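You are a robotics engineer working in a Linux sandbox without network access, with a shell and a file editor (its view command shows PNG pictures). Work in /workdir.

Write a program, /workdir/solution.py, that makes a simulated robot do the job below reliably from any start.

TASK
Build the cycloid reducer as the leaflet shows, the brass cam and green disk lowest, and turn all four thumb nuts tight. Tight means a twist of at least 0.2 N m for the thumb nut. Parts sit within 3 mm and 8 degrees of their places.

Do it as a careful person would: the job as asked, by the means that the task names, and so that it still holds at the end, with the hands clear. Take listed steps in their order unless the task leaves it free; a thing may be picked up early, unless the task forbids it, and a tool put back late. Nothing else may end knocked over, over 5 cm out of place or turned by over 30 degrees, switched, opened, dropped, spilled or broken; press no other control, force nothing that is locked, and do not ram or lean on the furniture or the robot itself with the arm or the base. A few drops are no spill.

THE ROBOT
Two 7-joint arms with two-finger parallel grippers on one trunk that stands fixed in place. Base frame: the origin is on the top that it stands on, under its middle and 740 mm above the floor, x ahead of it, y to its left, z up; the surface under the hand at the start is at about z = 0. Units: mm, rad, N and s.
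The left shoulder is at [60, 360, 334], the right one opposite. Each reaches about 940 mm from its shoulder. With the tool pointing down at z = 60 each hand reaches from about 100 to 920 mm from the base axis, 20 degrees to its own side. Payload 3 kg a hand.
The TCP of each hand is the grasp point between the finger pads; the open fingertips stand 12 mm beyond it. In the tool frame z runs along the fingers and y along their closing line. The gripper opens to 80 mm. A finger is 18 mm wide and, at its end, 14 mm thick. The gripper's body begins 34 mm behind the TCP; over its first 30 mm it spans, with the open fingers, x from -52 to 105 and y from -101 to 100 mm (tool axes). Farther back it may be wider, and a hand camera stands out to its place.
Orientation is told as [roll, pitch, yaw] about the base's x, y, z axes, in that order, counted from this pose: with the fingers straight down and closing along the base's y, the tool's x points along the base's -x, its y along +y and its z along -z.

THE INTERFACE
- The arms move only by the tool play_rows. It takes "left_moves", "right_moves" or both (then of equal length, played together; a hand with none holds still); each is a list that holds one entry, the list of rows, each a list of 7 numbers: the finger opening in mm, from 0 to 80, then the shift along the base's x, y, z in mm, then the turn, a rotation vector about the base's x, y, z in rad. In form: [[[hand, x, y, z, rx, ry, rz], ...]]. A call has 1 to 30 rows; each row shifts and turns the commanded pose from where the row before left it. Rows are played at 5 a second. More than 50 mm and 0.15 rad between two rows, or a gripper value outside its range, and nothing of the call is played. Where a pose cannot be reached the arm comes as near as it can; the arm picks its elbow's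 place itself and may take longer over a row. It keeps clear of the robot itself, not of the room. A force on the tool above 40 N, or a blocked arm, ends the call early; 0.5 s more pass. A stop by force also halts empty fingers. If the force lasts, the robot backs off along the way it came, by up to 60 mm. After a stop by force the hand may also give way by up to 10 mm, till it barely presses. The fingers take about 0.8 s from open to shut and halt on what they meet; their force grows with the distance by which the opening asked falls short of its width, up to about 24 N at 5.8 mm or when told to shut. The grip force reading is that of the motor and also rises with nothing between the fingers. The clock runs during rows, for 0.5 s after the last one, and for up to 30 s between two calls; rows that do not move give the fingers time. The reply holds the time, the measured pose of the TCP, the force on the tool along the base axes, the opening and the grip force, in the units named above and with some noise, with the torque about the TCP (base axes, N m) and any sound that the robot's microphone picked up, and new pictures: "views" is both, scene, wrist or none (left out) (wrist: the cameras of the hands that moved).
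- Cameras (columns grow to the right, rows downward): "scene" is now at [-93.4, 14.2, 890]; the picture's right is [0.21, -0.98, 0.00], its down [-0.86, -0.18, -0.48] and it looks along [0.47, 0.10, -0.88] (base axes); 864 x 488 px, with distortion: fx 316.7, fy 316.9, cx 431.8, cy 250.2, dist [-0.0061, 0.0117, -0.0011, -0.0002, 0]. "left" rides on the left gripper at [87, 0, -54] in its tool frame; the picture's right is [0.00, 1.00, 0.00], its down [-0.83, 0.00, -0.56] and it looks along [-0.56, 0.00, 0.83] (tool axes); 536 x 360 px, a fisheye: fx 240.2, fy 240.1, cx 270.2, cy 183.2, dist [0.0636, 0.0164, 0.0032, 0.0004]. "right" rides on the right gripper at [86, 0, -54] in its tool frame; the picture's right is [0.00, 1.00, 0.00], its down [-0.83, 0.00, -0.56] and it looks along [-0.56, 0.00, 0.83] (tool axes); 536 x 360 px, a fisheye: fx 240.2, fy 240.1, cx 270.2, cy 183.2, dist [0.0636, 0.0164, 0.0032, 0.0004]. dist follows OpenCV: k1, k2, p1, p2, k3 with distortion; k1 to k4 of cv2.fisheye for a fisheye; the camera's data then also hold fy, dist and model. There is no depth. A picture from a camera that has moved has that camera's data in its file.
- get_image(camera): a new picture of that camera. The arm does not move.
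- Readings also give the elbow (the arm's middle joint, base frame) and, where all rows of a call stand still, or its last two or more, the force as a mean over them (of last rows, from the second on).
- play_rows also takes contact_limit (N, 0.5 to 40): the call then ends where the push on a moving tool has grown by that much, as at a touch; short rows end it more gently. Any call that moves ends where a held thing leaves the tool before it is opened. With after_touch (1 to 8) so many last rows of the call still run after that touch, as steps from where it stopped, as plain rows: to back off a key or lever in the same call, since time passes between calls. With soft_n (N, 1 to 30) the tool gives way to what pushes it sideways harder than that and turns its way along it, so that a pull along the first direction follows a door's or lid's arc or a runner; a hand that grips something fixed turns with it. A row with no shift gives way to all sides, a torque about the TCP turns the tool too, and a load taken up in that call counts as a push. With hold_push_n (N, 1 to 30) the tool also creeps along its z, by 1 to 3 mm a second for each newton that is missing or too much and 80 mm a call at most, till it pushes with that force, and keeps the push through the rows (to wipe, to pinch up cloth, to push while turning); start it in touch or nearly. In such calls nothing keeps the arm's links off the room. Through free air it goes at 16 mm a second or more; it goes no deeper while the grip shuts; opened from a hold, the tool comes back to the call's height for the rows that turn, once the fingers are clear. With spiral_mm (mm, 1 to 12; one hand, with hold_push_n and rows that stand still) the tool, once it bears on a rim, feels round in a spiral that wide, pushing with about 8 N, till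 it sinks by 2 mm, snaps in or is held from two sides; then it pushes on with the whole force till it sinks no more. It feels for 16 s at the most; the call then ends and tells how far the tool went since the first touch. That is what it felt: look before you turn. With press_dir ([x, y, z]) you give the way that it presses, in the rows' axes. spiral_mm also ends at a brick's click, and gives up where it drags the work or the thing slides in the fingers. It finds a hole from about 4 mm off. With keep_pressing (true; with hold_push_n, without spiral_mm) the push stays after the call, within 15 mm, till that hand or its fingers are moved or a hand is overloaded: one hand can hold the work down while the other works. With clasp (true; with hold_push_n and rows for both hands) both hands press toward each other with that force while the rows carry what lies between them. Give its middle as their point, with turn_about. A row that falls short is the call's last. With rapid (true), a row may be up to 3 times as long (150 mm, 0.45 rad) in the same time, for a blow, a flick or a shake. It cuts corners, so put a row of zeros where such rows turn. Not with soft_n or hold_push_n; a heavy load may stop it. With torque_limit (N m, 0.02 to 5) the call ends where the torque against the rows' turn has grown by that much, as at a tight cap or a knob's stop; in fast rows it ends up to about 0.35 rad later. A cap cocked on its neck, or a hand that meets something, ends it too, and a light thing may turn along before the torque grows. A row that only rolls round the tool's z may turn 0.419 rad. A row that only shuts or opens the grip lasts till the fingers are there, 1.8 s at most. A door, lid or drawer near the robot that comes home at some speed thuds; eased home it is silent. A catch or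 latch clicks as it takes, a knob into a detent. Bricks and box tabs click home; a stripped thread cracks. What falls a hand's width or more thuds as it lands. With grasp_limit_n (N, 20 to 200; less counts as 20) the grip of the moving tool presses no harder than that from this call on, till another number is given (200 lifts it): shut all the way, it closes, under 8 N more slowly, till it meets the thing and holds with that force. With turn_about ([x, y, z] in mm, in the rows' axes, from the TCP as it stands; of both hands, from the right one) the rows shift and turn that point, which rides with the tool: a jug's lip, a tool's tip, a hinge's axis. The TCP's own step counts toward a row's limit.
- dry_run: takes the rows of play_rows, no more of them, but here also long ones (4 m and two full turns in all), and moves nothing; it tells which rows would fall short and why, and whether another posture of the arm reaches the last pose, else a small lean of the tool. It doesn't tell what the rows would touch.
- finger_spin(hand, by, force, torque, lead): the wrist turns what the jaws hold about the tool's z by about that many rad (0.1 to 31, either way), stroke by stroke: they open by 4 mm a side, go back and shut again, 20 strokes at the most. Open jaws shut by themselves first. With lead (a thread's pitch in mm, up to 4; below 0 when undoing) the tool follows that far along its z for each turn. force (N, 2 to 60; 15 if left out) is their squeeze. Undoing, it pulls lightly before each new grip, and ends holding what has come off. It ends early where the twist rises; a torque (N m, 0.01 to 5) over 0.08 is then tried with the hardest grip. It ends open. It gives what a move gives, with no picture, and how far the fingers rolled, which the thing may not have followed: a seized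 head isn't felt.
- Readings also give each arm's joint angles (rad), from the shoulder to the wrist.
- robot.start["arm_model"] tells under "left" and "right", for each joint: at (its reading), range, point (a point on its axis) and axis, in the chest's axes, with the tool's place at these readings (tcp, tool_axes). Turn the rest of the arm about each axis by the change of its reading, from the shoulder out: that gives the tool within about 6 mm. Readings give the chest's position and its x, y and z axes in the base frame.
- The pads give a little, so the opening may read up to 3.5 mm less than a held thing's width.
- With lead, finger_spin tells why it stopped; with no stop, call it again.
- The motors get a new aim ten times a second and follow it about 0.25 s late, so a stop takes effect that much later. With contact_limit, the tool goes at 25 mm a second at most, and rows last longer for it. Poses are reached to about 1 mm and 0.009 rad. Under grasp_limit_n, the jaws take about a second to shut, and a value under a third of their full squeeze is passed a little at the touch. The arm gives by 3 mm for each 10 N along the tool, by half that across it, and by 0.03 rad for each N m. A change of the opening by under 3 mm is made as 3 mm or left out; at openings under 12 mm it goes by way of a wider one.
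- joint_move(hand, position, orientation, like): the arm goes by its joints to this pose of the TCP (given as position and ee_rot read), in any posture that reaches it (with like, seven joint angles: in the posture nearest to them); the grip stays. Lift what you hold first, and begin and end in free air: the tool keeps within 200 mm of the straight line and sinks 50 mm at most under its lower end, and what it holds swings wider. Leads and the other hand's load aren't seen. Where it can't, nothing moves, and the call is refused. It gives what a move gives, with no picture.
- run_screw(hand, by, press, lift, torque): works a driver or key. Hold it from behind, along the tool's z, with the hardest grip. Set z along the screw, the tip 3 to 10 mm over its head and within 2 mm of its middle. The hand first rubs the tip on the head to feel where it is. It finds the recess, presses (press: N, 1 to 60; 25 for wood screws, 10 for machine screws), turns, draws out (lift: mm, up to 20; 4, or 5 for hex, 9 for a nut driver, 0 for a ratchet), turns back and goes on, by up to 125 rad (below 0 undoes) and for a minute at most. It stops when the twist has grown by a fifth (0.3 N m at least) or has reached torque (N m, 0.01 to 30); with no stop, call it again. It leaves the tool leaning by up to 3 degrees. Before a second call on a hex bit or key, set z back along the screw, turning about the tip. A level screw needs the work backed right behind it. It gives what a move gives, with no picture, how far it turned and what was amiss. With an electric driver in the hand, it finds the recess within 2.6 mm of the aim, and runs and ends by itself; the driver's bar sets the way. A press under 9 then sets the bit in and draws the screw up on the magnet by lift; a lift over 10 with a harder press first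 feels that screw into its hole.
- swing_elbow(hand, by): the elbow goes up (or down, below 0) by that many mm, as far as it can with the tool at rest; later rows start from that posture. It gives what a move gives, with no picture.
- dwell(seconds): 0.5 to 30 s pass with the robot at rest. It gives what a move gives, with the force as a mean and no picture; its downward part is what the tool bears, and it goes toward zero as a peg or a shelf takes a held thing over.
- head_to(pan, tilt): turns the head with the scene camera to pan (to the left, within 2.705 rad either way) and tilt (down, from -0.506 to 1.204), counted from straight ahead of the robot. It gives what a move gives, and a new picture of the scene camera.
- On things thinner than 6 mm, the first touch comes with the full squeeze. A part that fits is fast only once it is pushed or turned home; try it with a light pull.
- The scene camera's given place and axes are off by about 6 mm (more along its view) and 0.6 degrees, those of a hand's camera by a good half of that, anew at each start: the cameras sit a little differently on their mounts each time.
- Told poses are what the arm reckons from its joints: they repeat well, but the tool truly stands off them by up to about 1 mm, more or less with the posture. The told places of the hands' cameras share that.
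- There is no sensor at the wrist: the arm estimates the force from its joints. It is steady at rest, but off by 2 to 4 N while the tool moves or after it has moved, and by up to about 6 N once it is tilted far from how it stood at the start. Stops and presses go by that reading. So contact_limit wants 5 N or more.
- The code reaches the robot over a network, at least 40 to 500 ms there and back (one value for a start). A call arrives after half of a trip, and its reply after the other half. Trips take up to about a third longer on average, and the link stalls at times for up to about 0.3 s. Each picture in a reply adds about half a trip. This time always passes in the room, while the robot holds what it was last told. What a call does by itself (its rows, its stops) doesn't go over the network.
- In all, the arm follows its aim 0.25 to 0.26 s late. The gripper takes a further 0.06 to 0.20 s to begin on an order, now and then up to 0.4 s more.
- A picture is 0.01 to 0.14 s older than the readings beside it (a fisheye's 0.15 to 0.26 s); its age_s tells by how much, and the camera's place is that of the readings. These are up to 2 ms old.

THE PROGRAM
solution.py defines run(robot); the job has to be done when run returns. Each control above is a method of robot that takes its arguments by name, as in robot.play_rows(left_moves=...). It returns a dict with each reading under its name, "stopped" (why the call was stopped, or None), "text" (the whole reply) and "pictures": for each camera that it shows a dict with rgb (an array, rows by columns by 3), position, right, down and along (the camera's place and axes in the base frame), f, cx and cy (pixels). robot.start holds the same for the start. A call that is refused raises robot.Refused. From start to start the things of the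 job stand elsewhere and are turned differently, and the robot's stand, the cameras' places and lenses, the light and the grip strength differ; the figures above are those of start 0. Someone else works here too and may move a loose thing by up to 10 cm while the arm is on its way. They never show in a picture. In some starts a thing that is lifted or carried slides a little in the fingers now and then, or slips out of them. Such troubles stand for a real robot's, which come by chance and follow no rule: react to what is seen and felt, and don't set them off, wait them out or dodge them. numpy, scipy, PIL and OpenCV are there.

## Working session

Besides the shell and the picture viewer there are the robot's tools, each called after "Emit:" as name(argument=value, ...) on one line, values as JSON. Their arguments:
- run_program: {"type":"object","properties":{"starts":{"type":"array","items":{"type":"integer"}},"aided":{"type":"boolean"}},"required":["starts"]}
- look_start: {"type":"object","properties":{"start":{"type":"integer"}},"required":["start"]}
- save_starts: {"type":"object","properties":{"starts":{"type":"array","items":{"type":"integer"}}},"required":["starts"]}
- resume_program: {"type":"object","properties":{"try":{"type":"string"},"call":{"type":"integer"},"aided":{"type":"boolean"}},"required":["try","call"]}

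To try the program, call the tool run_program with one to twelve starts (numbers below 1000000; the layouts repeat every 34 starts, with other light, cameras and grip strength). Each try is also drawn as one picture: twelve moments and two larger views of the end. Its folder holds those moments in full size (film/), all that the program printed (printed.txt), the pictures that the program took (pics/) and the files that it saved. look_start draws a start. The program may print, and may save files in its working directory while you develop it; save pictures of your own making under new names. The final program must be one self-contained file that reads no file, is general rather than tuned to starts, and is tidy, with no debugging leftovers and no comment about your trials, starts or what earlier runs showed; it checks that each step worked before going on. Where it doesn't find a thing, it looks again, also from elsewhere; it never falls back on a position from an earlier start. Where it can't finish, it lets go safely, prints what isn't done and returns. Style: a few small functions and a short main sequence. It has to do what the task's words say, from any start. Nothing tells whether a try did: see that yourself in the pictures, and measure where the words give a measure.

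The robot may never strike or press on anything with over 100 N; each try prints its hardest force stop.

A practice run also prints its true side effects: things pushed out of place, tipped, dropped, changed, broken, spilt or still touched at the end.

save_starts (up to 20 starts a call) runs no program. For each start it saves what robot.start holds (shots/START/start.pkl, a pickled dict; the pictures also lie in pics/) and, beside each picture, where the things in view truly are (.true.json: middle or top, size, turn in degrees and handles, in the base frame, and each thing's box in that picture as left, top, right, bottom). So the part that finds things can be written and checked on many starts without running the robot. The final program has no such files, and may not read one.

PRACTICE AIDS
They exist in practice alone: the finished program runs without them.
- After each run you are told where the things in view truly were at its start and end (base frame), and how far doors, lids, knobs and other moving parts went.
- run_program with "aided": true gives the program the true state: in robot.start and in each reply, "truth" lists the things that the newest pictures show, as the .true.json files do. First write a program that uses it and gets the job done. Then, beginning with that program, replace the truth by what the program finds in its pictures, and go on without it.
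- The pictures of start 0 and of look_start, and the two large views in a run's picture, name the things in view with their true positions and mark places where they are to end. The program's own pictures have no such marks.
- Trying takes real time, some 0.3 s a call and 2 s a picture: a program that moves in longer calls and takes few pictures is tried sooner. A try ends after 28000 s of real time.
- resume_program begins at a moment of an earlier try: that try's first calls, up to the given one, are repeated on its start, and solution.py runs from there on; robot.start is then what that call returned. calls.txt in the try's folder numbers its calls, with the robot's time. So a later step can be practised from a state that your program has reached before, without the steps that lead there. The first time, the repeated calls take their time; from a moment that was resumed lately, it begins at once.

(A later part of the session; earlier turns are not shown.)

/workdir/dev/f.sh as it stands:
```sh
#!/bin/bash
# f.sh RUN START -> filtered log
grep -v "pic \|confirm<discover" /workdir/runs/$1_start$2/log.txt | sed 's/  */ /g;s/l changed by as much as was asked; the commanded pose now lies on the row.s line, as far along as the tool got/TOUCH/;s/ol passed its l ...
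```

View /workdir/pics/a.png

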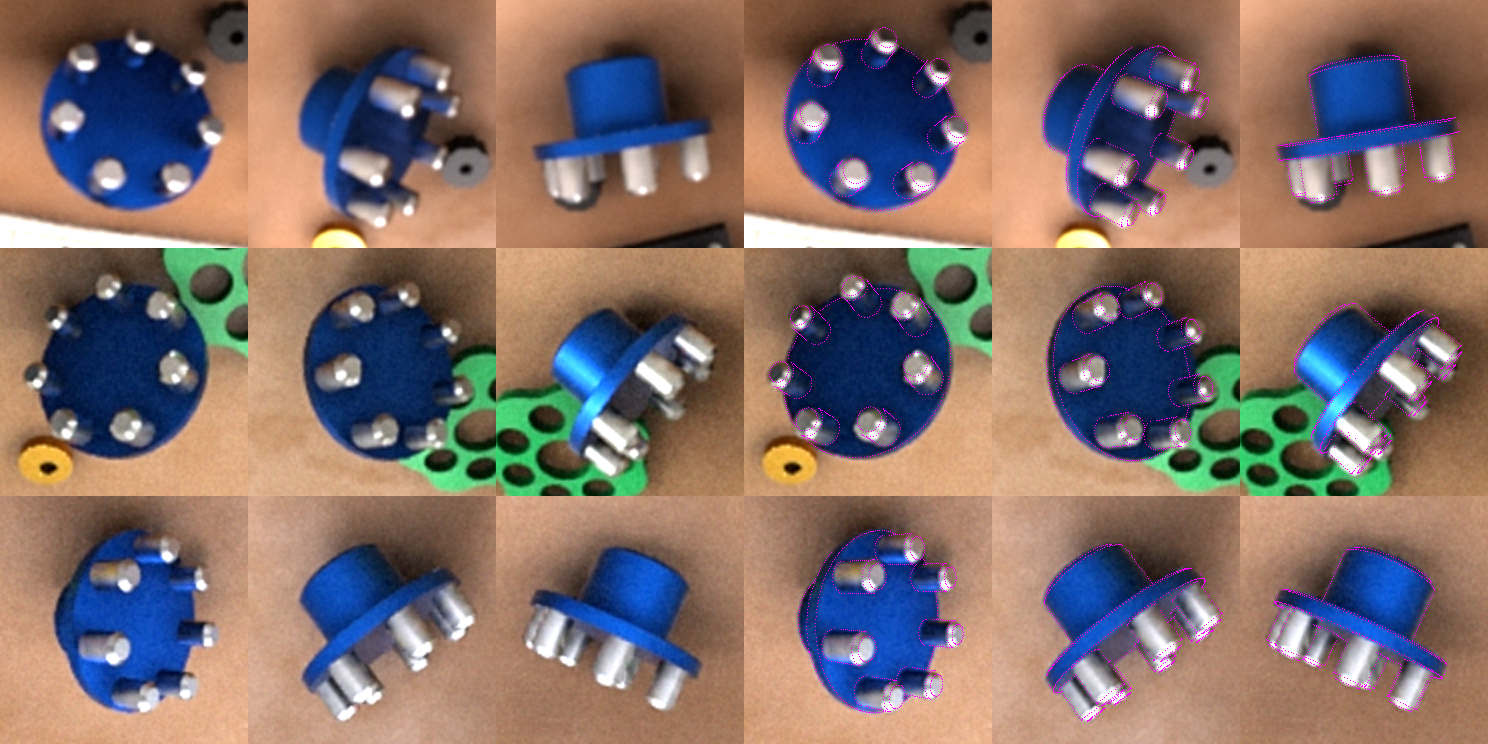

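```bash
cd /workdir; dev/f.sh 049 23 | sed -n '/install YELLOW/,$p' | grep -v "joint_move" | cut -c1-150 | head -48
```

```text
 > install YELLOW DISK call 569
 > grasp left yellow disk [ 219.5 471.9 0. ] tilt 0.00 grip [1] polar [197.2 26.1 17. 50.6 -3.9 39.9] call 574
 feel_to [ 0.3 0.9 -0. 0.1 0.2 0.3] l [ 251.8 455.6 46.1] F [-1.2 -1.6 -2.8] w 45.8 el 22 
 fit confirm<close_in yellow disk 0.84 [ 0.1 -0.4 0. 0. 0. -0. ] at [ 220.1 471.2 0.1]
 fit confirm<close_in yellow disk 0.83 [ 0.9 0.2 0. 0. 0. 0. ] at [ 220.2 471.4 0.1]
 feel_to [-0.5 0.9 0.5 0.1 0.2 0.3] l [ 237.1 447. 27.6] F [ 0. -0.6 -2.8] w 45.8 el 28 
 feel_to [-0.5 0.8 0.2 0.1 0.2 0.3] l [ 237.1 446.9 17.3] F [ 0.9 0.5 -2.3] w 45.8 el 32 
 grip l [ 237.1 446.8 17.4] F [ 0.7 0.1 -1.4] w 34.1 el 31 
 fit inspect yellow disk 0.77 [-1.6 -1.3 0.7 1.1 0.1 0.6] at [-8.5 31.3 14.7]
 > put_aside tilt 0.00 call 585
 feel_to [ 0.9 1.3 15.8 0.4 0.4 0.1] l [ 406.4 220.7 31.1] F [ 0.3 -2.7 0.1] w 33.5 el 4 TOUCH
 > install YELLOW DISK call 591
 > grasp left yellow disk [ 400. 250.4 0. ] tilt 0.00 grip [0] polar [382.5 -15.2 17. -12. -0. 0. ] call 593
 fit confirm<notice yellow disk 0.34 [-0.2 0.2 0. 0. 0. 0.6] at [ 398.2 245.8 0. ]
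 feel_to [-0.3 0.1 -0.3 0.3 -0. -0. ] l [ 426. 257.9 51.7] F [ 0.1 -0.5 -1.9] w 44.7 el 13 
 fit confirm<close_in yellow disk 0.28 [-0. 0.1 -0. 0. 0. -0.2] at [ 399.4 245.4 0. ]
!! Trying again: the yellow disk is gone.
 > install YELLOW DISK call 598
 > grasp left yellow disk [403.2 250. -0. ] tilt 0.00 grip [0] polar [390.2 -18.8 17. -57.6 -0. 0. ] call 603
 fit confirm<notice yellow disk 0.33 [-0.5 -0.1 0. -0. 0. -0.5] at [ 397.2 248.8 0. ]
 feel_to [-0.3 0.7 -0.4 -0. 0.1 0.1] l [ 423.7 234.7 51.6] F [-0.7 0.7 -0.9] w 45.5 el 4 
 fit confirm<close_in yellow disk 0.31 [ 0. 0. 0. -0. -0. 0.1] at [ 396.8 250.2 0. ]
!! Trying again: the yellow disk is gone.
 > install YELLOW DISK call 608
 > grasp right yellow disk [ 402.8 251.4 0. ] tilt 0.00 grip [0] polar [700.3 58.2 17. -45.5 0. 0. ] call 614
 fit confirm<notice yellow disk 0.36 [ 0.2 -0.1 -0. -0. 0. -0.3] at [400.6 255.1 -0. ]
 feel_to [-0.4 0.4 -1. -0.1 0.2 -0. ] r [ 425.1 237.7 51. ] F [-2.2 1.2 0.5] w 45.8 el 54 
 fit confirm<close_in yellow disk 0.30 [ 0. 0.1 0. -0. -0. -0.1] at [ 400.6 260.1 0. ]
!! Trying again: the yellow disk is gone.
 > install YELLOW DISK call 619
 > grasp right yellow disk [ 395.5 253.7 0. ] tilt 0.00 grip [0] polar [688.7 63.7 17. -25.2 -0. 0. ] call 626
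 fit confirm<notice yellow disk 0.32 [-0.2 -0.1 0. -0. -0. -0.6] at [ 400.1 257.4 0. ]
 feel_to [ 0. 0.3 -0. -0.1 0.1 -0.2] r [ 370.2 263.9 52. ] F [-0.8 1.3 3.4] w 45.8 el 22 
 fit confirm<close_in yellow disk 0.27 [-0. 0. -0. 0. -0. -0.2] at [403.7 259.7 -0. ]
!! Trying again: the yellow disk is gone.
 > install YELLOW DISK call 631
 > grasp right yellow disk [ 399.5 252.6 0. ] tilt 0.00 grip [0] polar [675.7 59.5 17. -98.8 0. 0. ] call 636
 fit confirm<notice yellow disk 0.32 [ 0.2 0.1 -0. -0. -0. -0.3] at [ 403.7 251.8 0. ]
 feel_to [-0.9 0. -0.5 0.2 0.3 -0.2] r [ 406.5 221.5 51.5] F [-2.8 -0.9 0.4] w 45.8 el 51 
 fit confirm<close_in yellow disk 0.39 [ 0.1 -0.1 0. 0. 0. -0.6] at [ 407.7 252.2 0. ]
!! Trying again: the yellow disk is gone.
!! STUCK the yellow disk did not go in
```

```bash
cd /workdir; dev/f.sh 049 27 | sed -n '/DROP steel/,/steel cam upright/p' | grep -v "joint_move" | cut -c1-150 | head -12;  dev/f.sh 049 27 | sed -n '/install STEEL/,$p' | grep -v "joint_move" | cut -c1-150 | head -40
```

```text
 DROP steel cam tilt 1.55 at [420. -59.7 38.4]
 > upright steel cam call 420 
 swing left [0.539, 0.798, 0.365, 1.59, -0.168, 1.452, -2.916] None
 TRUTH steel cam [414.0, -49.0, 15.0] tilt 90
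!! steel cam upright True
 > install STEEL CAM call 528
 > grasp left steel cam [ 253.7 -195.4 6. ] tilt 0.00 grip [0] polar [588.3 -70.8 20.5 4. 0. -0. ] call 535
 fit confirm<notice steel cam 0.08 [ 0.2 -0.1 -0. 0. -0. -0. ] at [ 255.1 -196.7 6. ]
!! Trying again: the steel cam is not quite where it was.
 > install STEEL CAM call 538
 fit confirm<notice roller 0.55 [-0.1 0. 0. -0. 0. -0. ] at [248.8 -24.9 0. ]
 tilted steel cam 0.33 [415. -49.4 16.2] tilt 0.42 call 554
 tilted steel cam 0.36 [413.2 -49.5 14.3] tilt 0.96 call 554
 tilted steel cam 0.48 [416.7 -50.9 17. ] tilt 1.28 call 554
 tilted steel cam 0.48 [417.1 -50.3 16.5] tilt 1.83 call 554
 tilted steel cam 0.32 [ 281. -185.7 11. ] tilt 0.31 call 566
 tilted steel cam 0.34 [ 280.6 -183.1 13.7] tilt 0.67 call 566
 tilted steel cam 0.34 [ 280.3 -184.6 11.2] tilt 0.92 call 566
 tilted steel cam 0.35 [ 280.8 -185.8 12.3] tilt 2.18 call 566
 tilted steel cam 0.36 [573.4 -44.9 14.3] tilt 0.34 call 584
 tilted steel cam 0.34 [575. -45.7 10.4] tilt 0.61 call 584
 tilted steel cam 0.97 [572.4 -65.2 -7. ] tilt 1.03 call 584
 tilted steel cam 0.65 [584.4 -62.7 20.1] tilt 1.48 call 584
 fit confirm<notice roller 0.55 [-0.3 0. 0. -0. -0. -0. ] at [ 438.3 -194.8 -0. ]
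 tilted steel cam 0.38 [415.3 -50.4 15.5] tilt 0.24 call 646
 tilted steel cam 0.46 [413.2 -49.3 14.8] tilt 0.96 call 646
 tilted steel cam 0.73 [413.8 -49.2 15.1] tilt 1.55 call 646
 tilted steel cam 0.81 [413.8 -49.4 15.1] tilt 1.57 call 646
 > grasp left steel cam [417.1 -52.4 15.1] tilt 1.57 grip [4] polar [534.3 -49.5 23.9 52.5 16.7 4. ] call 647
!! Trying again: the steel cam is not quite where it was.
 > install STEEL CAM call 650
 > grasp left steel cam [417.1 -52.8 15.8] tilt 1.60 grip [4] polar [534.3 -49.6 24.3 51.5 17.9 2.1] call 651
!! Trying again: the steel cam is not quite where it was.
 > install STEEL CAM call 654
 > grasp left roller [503.2 -21.5 0. ] tilt 0.00 grip [0] polar [584.8 -40.7 20. 52. 0. -0. ] call 655
 feel_to [ 0.1 -0. 0.2 0.1 0.1 -0.1] l [503.2 -21.3 55.2] F [-0.5 2.1 0.2] w 30.8 el 19 
 fit confirm<close_in roller 0.86 [ 0.8 0.1 0. 0. -0. -0. ] at [503. -21.1 0. ]
 fit confirm<close_in roller 0.74 [ 0.2 -0. 0. 0. 0. -0. ] at [503.2 -21.2 0. ]
 feel_to [ 0.2 -0.6 0.6 0.1 0.1 -0.1] l [503.4 -21.8 30.6] F [-0.2 1.7 1.6] w 30.8 el 19 
 feel_to [ 0.2 -0.4 -0.3 0.1 0.1 -0.1] l [503.4 -21.6 19.7] F [-1.9 2.3 2.3] w 30.8 el 19 
 grip l [503.3 -21.6 19.7] F [-1.9 2.2 2.4] w 17.2 el 19 
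 fit inspect roller 0.82 [-0.6 -0.1 -0.5 0.3 0.7 0. ] at [ 0.9 0.1 20.2]
 > put_aside tilt 0.01 call 666
 feel_to [ 0.9 -0.7 1.2 0.2 -0.1 -0. ] l [ 440.2 99.8 19.9] F [-0.4 2.9 5.3] w 17.2 el 52 
 < install cpu 27
```

```bash
cd /workdir; W=250 dev/f.sh 049 32 | grep -v "joint_move" | grep -B5 "!! flange STUCK Failed\|!! steel cam STUCK\|did not get" | cut -c1-250 | head -40
```

```text
 > grasp left flange [ 493.4 -145.7 -0.1] tilt 0.00 grip [] polar [666.2 -49.6 49.9 -43.6 51.5 1.2] call 72
 TRUTH output flange [493.0, -145.0, 25.0] tilt 0
 feel_to [ 0.4 -0.1 -0.2 -0. -0.1 -0. ] l [ 478.2 -161.3 75.3] F [ 0.4 -0.6 3.6] w 53.0 el 42 
 TRUTH output flange [494.0, -47.0, 25.0] tilt 0
 fit confirm<close_in flange 0.17 [ 0. 0.1 -0. -0. 0. -0. ] at [ 495.7 -149.3 -0.1]
!! flange STUCK Failed('the flange is gone')
--
 TRUTH steel cam [526.0, 378.0, 30.0] tilt 0
 fit inspect steel cam 0.93 [-0.5 0.4 0.1 -0.2 0.1 -3.8] at [-11.8 -0.2 12. ]
 best_of inspect steel cam [38]/79
 fit inspect steel cam 0.93 [-0. -0. 0.1 -0.1 0.2 -0.7] at [-11.8 -0.1 12. ]
 move FAILED <tumble l [ 463.2 -151.2 57.2] F [-6.3 4.1 36.9] w 29.3 el 7 [0.686, 0.695, 0.173, 1.873, 0.845, 0.543, -1.976]
!! steel cam STUCK Failed('the left hand did not get to its place')
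--
 fit inspect brass cam 0.78 [-0.2 0.3 -0.2 -0.2 -0.3 -0.7] at [-4.3 0.3 19.7]
 fit true_seat BASE 0.66 [-0.2 0.4 0.3 0.1 0.1 -0.2] at [ 310.4 50.2 0.5]
 feel_to [ 0.3 0.4 15.3 -0.2 -0.1 0. ] r [ 302.2 41.6 111. ] F [ 0.1 1.4 -0.2] w 29.0 el 37 TOUCH
 press_in r [ 299.1 40. 103.4] F [-0.5 5.6 6.6] w 29.2 el 47 
 move FAILED <insert r [ 298.7 36.3 112.3] F [-1.5 0.3 -0.4] w 29.1 el 43 [1.817, 0.239, -0.801, 2.69, -0.393, -0.035, 0.812]
!! Trying again: the right hand did not get to its place.
```

```bash
cd /workdir; dev/f.sh 049 2 | grep -v "joint_move\|reaches NO\|close_in\|best_of" | sed -n '/grasp left cover/,$p' | cut -c1-175 | awk '/feel_to/{ if (match($0,/\] [lr] \[ *[-0-9.]+ +[-0-9.]+ +([-0-9.]+)/)) {} } {print}' | head -90
```

```text
 > grasp left cover [460.8 101. -0. ] tilt 0.00 grip [0] polar [ 525.8 -30.3 15.6 -111.3 -5.8 13.1] call 365
 feel_to [-0.7 0. 0.3 -0. -0.1 0. ] l [ 518.4 95.9 50.1] F [-0.6 0. 1.3] w 23.8 el 75 
 feel_to [-0.1 -0.2 0.6 -0. -0.2 0.1] l [ 513. 96.1 26. ] F [-2. -0.7 0.1] w 23.8 el 78 
 feel_to [-0.4 -0.1 0.3 -0. -0.2 0.1] l [ 512.7 96.2 15.7] F [-0.4 -1.3 -0.1] w 23.8 el 80 
 grip l [ 512.7 96.1 15.6] F [-0.3 -0.8 0.7] w 17.3 el 80 
 fit inspect cover 0.92 [ 1.8 -0.2 0.1 0.2 0.3 -0. ] at [-46.1 0. 28.1]
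 feel_to [ 16.8 -11. 18.3 -0.1 -0.6 -0.4] l [ 272.9 -388.5 91.7] F [-0.4 -2.3 -0.3] w 17.3 el 67 TOUCH
 feel_to [12.5 4.8 0.9 -0. -0.6 -0.3] l [ 268.6 -372.7 74.3] F [ 9.3 -2.1 2.4] w 17.3 el 73 
 move FAILED <rake l [ 283.4 -407.1 143. ] F [-0.3 0.2 0.4] w 17.3 el 55 [0.951, 1.063, 0.543, 1.049, -0.391, 1.019, -1.709]
!! Trying again: the left hand did not get to its place.
 > install ROLLER call 382
 > put_aside tilt 0.00 call 382
 feel_to [ 0.5 -0.3 2.1 0. 0.5 0. ] l [ 363.6 61.6 16.5] F [ 0. 1. 6.3] w 17.3 el 1 
 > install ROLLER call 390
!! Trying again: the roller cannot be reached from here.
 > install ROLLER call 411
 > grasp left cover [ 320. 90.3 0. ] tilt 0.00 grip [0] polar [366.5 -37.8 15.6 -40.6 -14.3 -1.1] call 438
 feel_to [-0.3 -0.3 0.9 -0.3 -0.1 0.4] l [ 349.6 140.9 50.7] F [-0.3 -0.2 3.5] w 23.8 el 7 
 feel_to [-0.2 -0.2 0.5 -0.2 -0.2 0.3] l [ 346.3 135.9 26. ] F [-1.2 -0.7 1.8] w 23.8 el 19 
 feel_to [-0. -0.3 0.2 -0.2 -0.2 0.3] l [ 346.5 135.8 15.7] F [-1.6 -0.8 3.2] w 23.8 el 25 
 grip l [ 346.4 135.9 15.6] F [-1.2 0.8 3.8] w 17.3 el 24 
 move FAILED <grasp l [ 349.7 141.1 49.8] F [ 0.2 -1.5 0.8] w 0.0 el 9 stopped in row 5 (left hand): the held thing left the tool; the commanded pose is now the measured one [
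!! Trying again: the part slipped out of the fingers.
 > install ROLLER call 448
!! Trying again: the roller cannot be reached from here.
 > install ROLLER call 472
 > grasp left cover [ 319.8 97.8 0. ] tilt 0.00 grip [0] polar [421.3 -43.7 16.5 56.2 -5.6 28.1] call 499
 feel_to [ 0.1 -0.4 0.9 -0.1 0. -0.2] l [ 375.2 63. 49.4] F [-2.1 -0.7 1. ] w 23.8 el 13 
 feel_to [ 0.7 -0.5 1.1 -0.2 0.1 -0.1] l [ 365.5 69.4 27.7] F [-3. -0.2 1.5] w 23.8 el 14 
 feel_to [ 0.3 -0.1 1. -0.2 0.1 -0.1] l [ 365.1 69.8 17.6] F [-4.2 0.5 1.9] w 23.8 el 13 
 grip l [ 365.1 69.7 17.7] F [-4.2 0.3 2.2] w 17.3 el 13 
 fit inspect cover 0.98 [-0.3 0.3 -0. -0.1 -0.2 -0.3] at [ 39. 0.3 41.5]
 move FAILED <follow l [ 396.7 35.1 155.3] F [-2.3 -0.6 0.7] w 0.0 el 7 stopped in row 4 (left hand): the held thing left the tool; the commanded pose is now the measured one 
!! Trying again: the part slipped out of the fingers.
 > install ROLLER call 513
!! Trying again: the roller cannot be reached from here.
 > install ROLLER call 536
 > grasp left cover [ 374.5 53.2 0. ] tilt 0.00 grip [0] polar [440.8 -37.3 15.6 -50.2 -14.3 1.3] call 562
 feel_to [ 0. -0. 0.2 -0. 0. -0.1] l [ 413.9 98.7 50. ] F [-1.1 -0.3 1.7] w 24.5 el 54 
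 feel_to [ 0.4 0.2 0.6 0. -0. -0.1] l [ 410.1 94.5 26. ] F [-2.6 -1. 1.5] w 24.5 el 61 
 feel_to [-0.9 -0.2 0.7 0. -0. -0.1] l [ 408.8 94.1 16.1] F [-0.2 -1.4 1.8] w 24.5 el 63 
 grip l [ 408.8 94.2 16.2] F [-0.2 -1.2 1.4] w 17.3 el 63 
 move FAILED <grasp l [ 414.1 98.9 50.2] F [-2. -3. -0.3] w 0.0 el 56 stopped in row 5 (left hand): the held thing left the tool; the commanded pose is now the measured one [-
!! Trying again: the part slipped out of the fingers.
 > install ROLLER call 572
!! Trying again: the roller cannot be reached from here.
 > install ROLLER call 596
 > grasp left cover [ 374.1 55.1 0. ] tilt 0.00 grip [0] polar [439.3 -37.2 13.7 -50.3 0. 0. ] call 622
 feel_to [ 0.2 -0.3 0.4 0.2 -0.2 0. ] l [ 409.3 95.5 49.1] F [-0.5 -1.8 2.4] w 23.8 el 37 
 feel_to [-0.2 0.1 0.3 0.3 -0.2 -0. ] l [ 408.9 95.9 23.8] F [-0.4 -2.1 0.3] w 23.8 el 38 
 feel_to [ 0.7 0.3 0.1 0.3 -0.2 -0. ] l [ 409.8 96.1 13.6] F [-1.3 0.5 1.3] w 23.8 el 38 
 grip l [ 409.7 96.1 13.7] F [-1.4 1. 2.1] w 17.6 el 38 
 fit inspect cover 0.97 [ 1.2 -0.6 0. 0. 0.2 0.3] at [-52.4 0.3 13.5]
 feel_to [13. -2.6 4.7 -0.1 -0.7 -0.6] l [ 269.8 -380.3 76.5] F [ 2.3 -1.3 -0.9] w 17.6 el 58 TOUCH
 feel_to [12.7 3.3 -0.5 -0.2 -0.4 -0.1] l [ 269.5 -374.4 71.3] F [ 8.2 -2.3 2.4] w 17.6 el 59 
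 > put_aside tilt 0.00 call 640
 feel_to [-0.4 -0.1 1.2 -0. 0.7 -0.2] l [ 369.5 105.7 13.9] F [-1. -3.7 -0.4] w 17.6 el 65 TOUCH
 < install cpu 76
 > install ROLLER call 648
!! Trying again: the roller cannot be reached from here.
 > install ROLLER call 670
 > grasp left cover [ 320. 90.3 0. ] tilt 0.00 grip [0] polar [401.6 -39.2 15.6 -78.6 -11.9 7.9] call 696
 feel_to [-0.1 0.2 -0.3 -0.1 -0.1 -0.1] l [ 376.2 108.5 49.4] F [-2. -0.7 2. ] w 23.8 el 38 
 feel_to [ 0.7 0.6 -0.1 -0.1 -0.1 -0. ] l [ 370.9 107.2 25.4] F [-2.1 0. 2.7] w 23.8 el 45 
 feel_to [ 0.1 0.8 -0.1 -0.1 -0.1 -0. ] l [ 370.3 107.4 15.4] F [-1.3 0.8 2.5] w 23.8 el 48 
 grip l [ 370.3 107.5 15.4] F [-0.1 0.5 2.4] w 17.3 el 48 
 move FAILED <grasp l [ 376.4 108.8 49.3] F [-2.9 -0.7 0.6] w 0.0 el 40 stopped in row 5 (left hand): the held thing left the tool; the commanded pose is now the measured one 
!! Trying again: the part slipped out of the fingers.
 > install ROLLER call 706
!! Trying again: the roller cannot be reached from here.
 > install ROLLER call 730
 > grasp left cover [ 320. 91.7 0. ] tilt 0.00 grip [0] polar [421.8 -49.2 16.6 21.1 11.6 26.2] call 756
 feel_to [-0.5 0.4 0.4 0. -0.2 0.1] l [ 338.3 29.6 48.9] F [-1.2 -1.1 1.5] w 24.5 el 28 
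 feel_to [-0.4 -0. 0.1 -0. -0.1 0.1] l [ 334.8 41.1 26.6] F [-0.9 0.7 1.3] w 24.5 el 30 
 feel_to [-0.3 0.4 -0. -0. -0.2 0.2] l [ 334.9 41.5 16.5] F [-0.2 -0.1 2.1] w 24.5 el 30 
 grip l [ 334.9 41.5 16.7] F [ 0.1 0.2 3. ] w 17.3 el 30 
 fit inspect cover 0.97 [-0.7 0.1 -0. -0. -0.3 -0.2] at [ 39.1 0.4 40.4]
 feel_to [-0.3 0.2 0.4 0.1 0.1 -0.1] l [ 252.3 -372.1 92.5] F [-0.2 0.4 0.4] w 17.3 el 28 
 feel_to [-0.2 0.1 0.4 0.2 0.3 -0.1] l [ 252.4 -372.2 62.5] F [-1.9 0.7 1.8] w 17.3 el 28 
 feel_to [-0.7 0.6 0. 0.1 0.1 -0.1] l [ 285.4 -334.6 62.1] F [-2.7 -0.6 -0.1] w 17.3 el 28 
 > put_aside tilt 0.00 call 774
 feel_to [ 0. -0.3 1.5 -0.1 0.2 -0.1] l [ 354.1 48.4 17.1] F [-1. 0.8 2.2] w 17.3 el 24 TOUCH
 < install cpu 72
 > install ROLLER call 780
 > grasp left roller [ 201.4 -280.5 0. ] tilt 0.00 grip [0] polar [655.8 -77.5 21.9 -46.3 -14.3 0.3] call 782
 feel_to [-0.3 -0. 0.3 0.3 -0. -0.1] l [ 205.5 -280.7 56.4] F [-2. -0.4 3. ] w 31.3 el 92 
 feel_to [-0.2 -0.1 -0.3 0.3 -0. -0.1] l [ 199.9 -282. 31.6] F [-2.1 -0.6 0.9] w 31.3 el 93 
 feel_to [-0.4 -0.1 0.1 0.3 -0. -0.1] l [ 199.7 -282. 22. ] F [-1.7 1.6 2.2] w 31.3 el 93 
 grip l [ 199.7 -281.9 22.1] F [-1.6 1.5 2.7] w 16.9 el 93 
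 fit inspect roller 0.40 [-1.2 0.1 0.3 0.5 1.1 -0. ] at [ 6. 0.3 21. ]
```

```bash
cd /workdir/dev; wc -l p*.py; cat build.sh; cat ed.py
```

```text
  331 p1_model.py
  275 p2_vision.py
  176 p3_hand.py
  188 p4_plan.py
  662 p5_bench.py
   18 pads.py
   13 pk.py
   10 plot.py
 1673 total
#!/bin/bash
# usage: dev/build.sh [extra files]  -> solution.py
cd /workdir; cat dev/p[0-9]_*.py "$@" > solution.py; python3 -m py_compile solution.py
def sub(f,a,b):
    f='/workdir/dev/'+{1:'p1_model.py',2:'p2_vision.py',3:'p3_hand.py',4:'p4_plan.py',5:'p5_bench.py'}.get(f,f)
    s=open(f).read(); assert s.count(a)==1,(f,a,s.count(a)); open(f,'w').write(s.replace(a,b))
def between(f,a,z,b):
    # replaces from the start of a up to (not including) z
    f='/workdir/dev/'+{1:'p1_model.py',2:'p2_vision.py',3:'p3_hand.py',4:'p4_plan.py',5:'p5_bench.py'}.get(f,f)
    s=open(f).read(); assert s.count(a)==1,(f,a,s.count(a)); i=s.index(a); j=s.index(z,i+1) if z else len(s); open(f,'w').write(s[:i]+b+s[j:])
```

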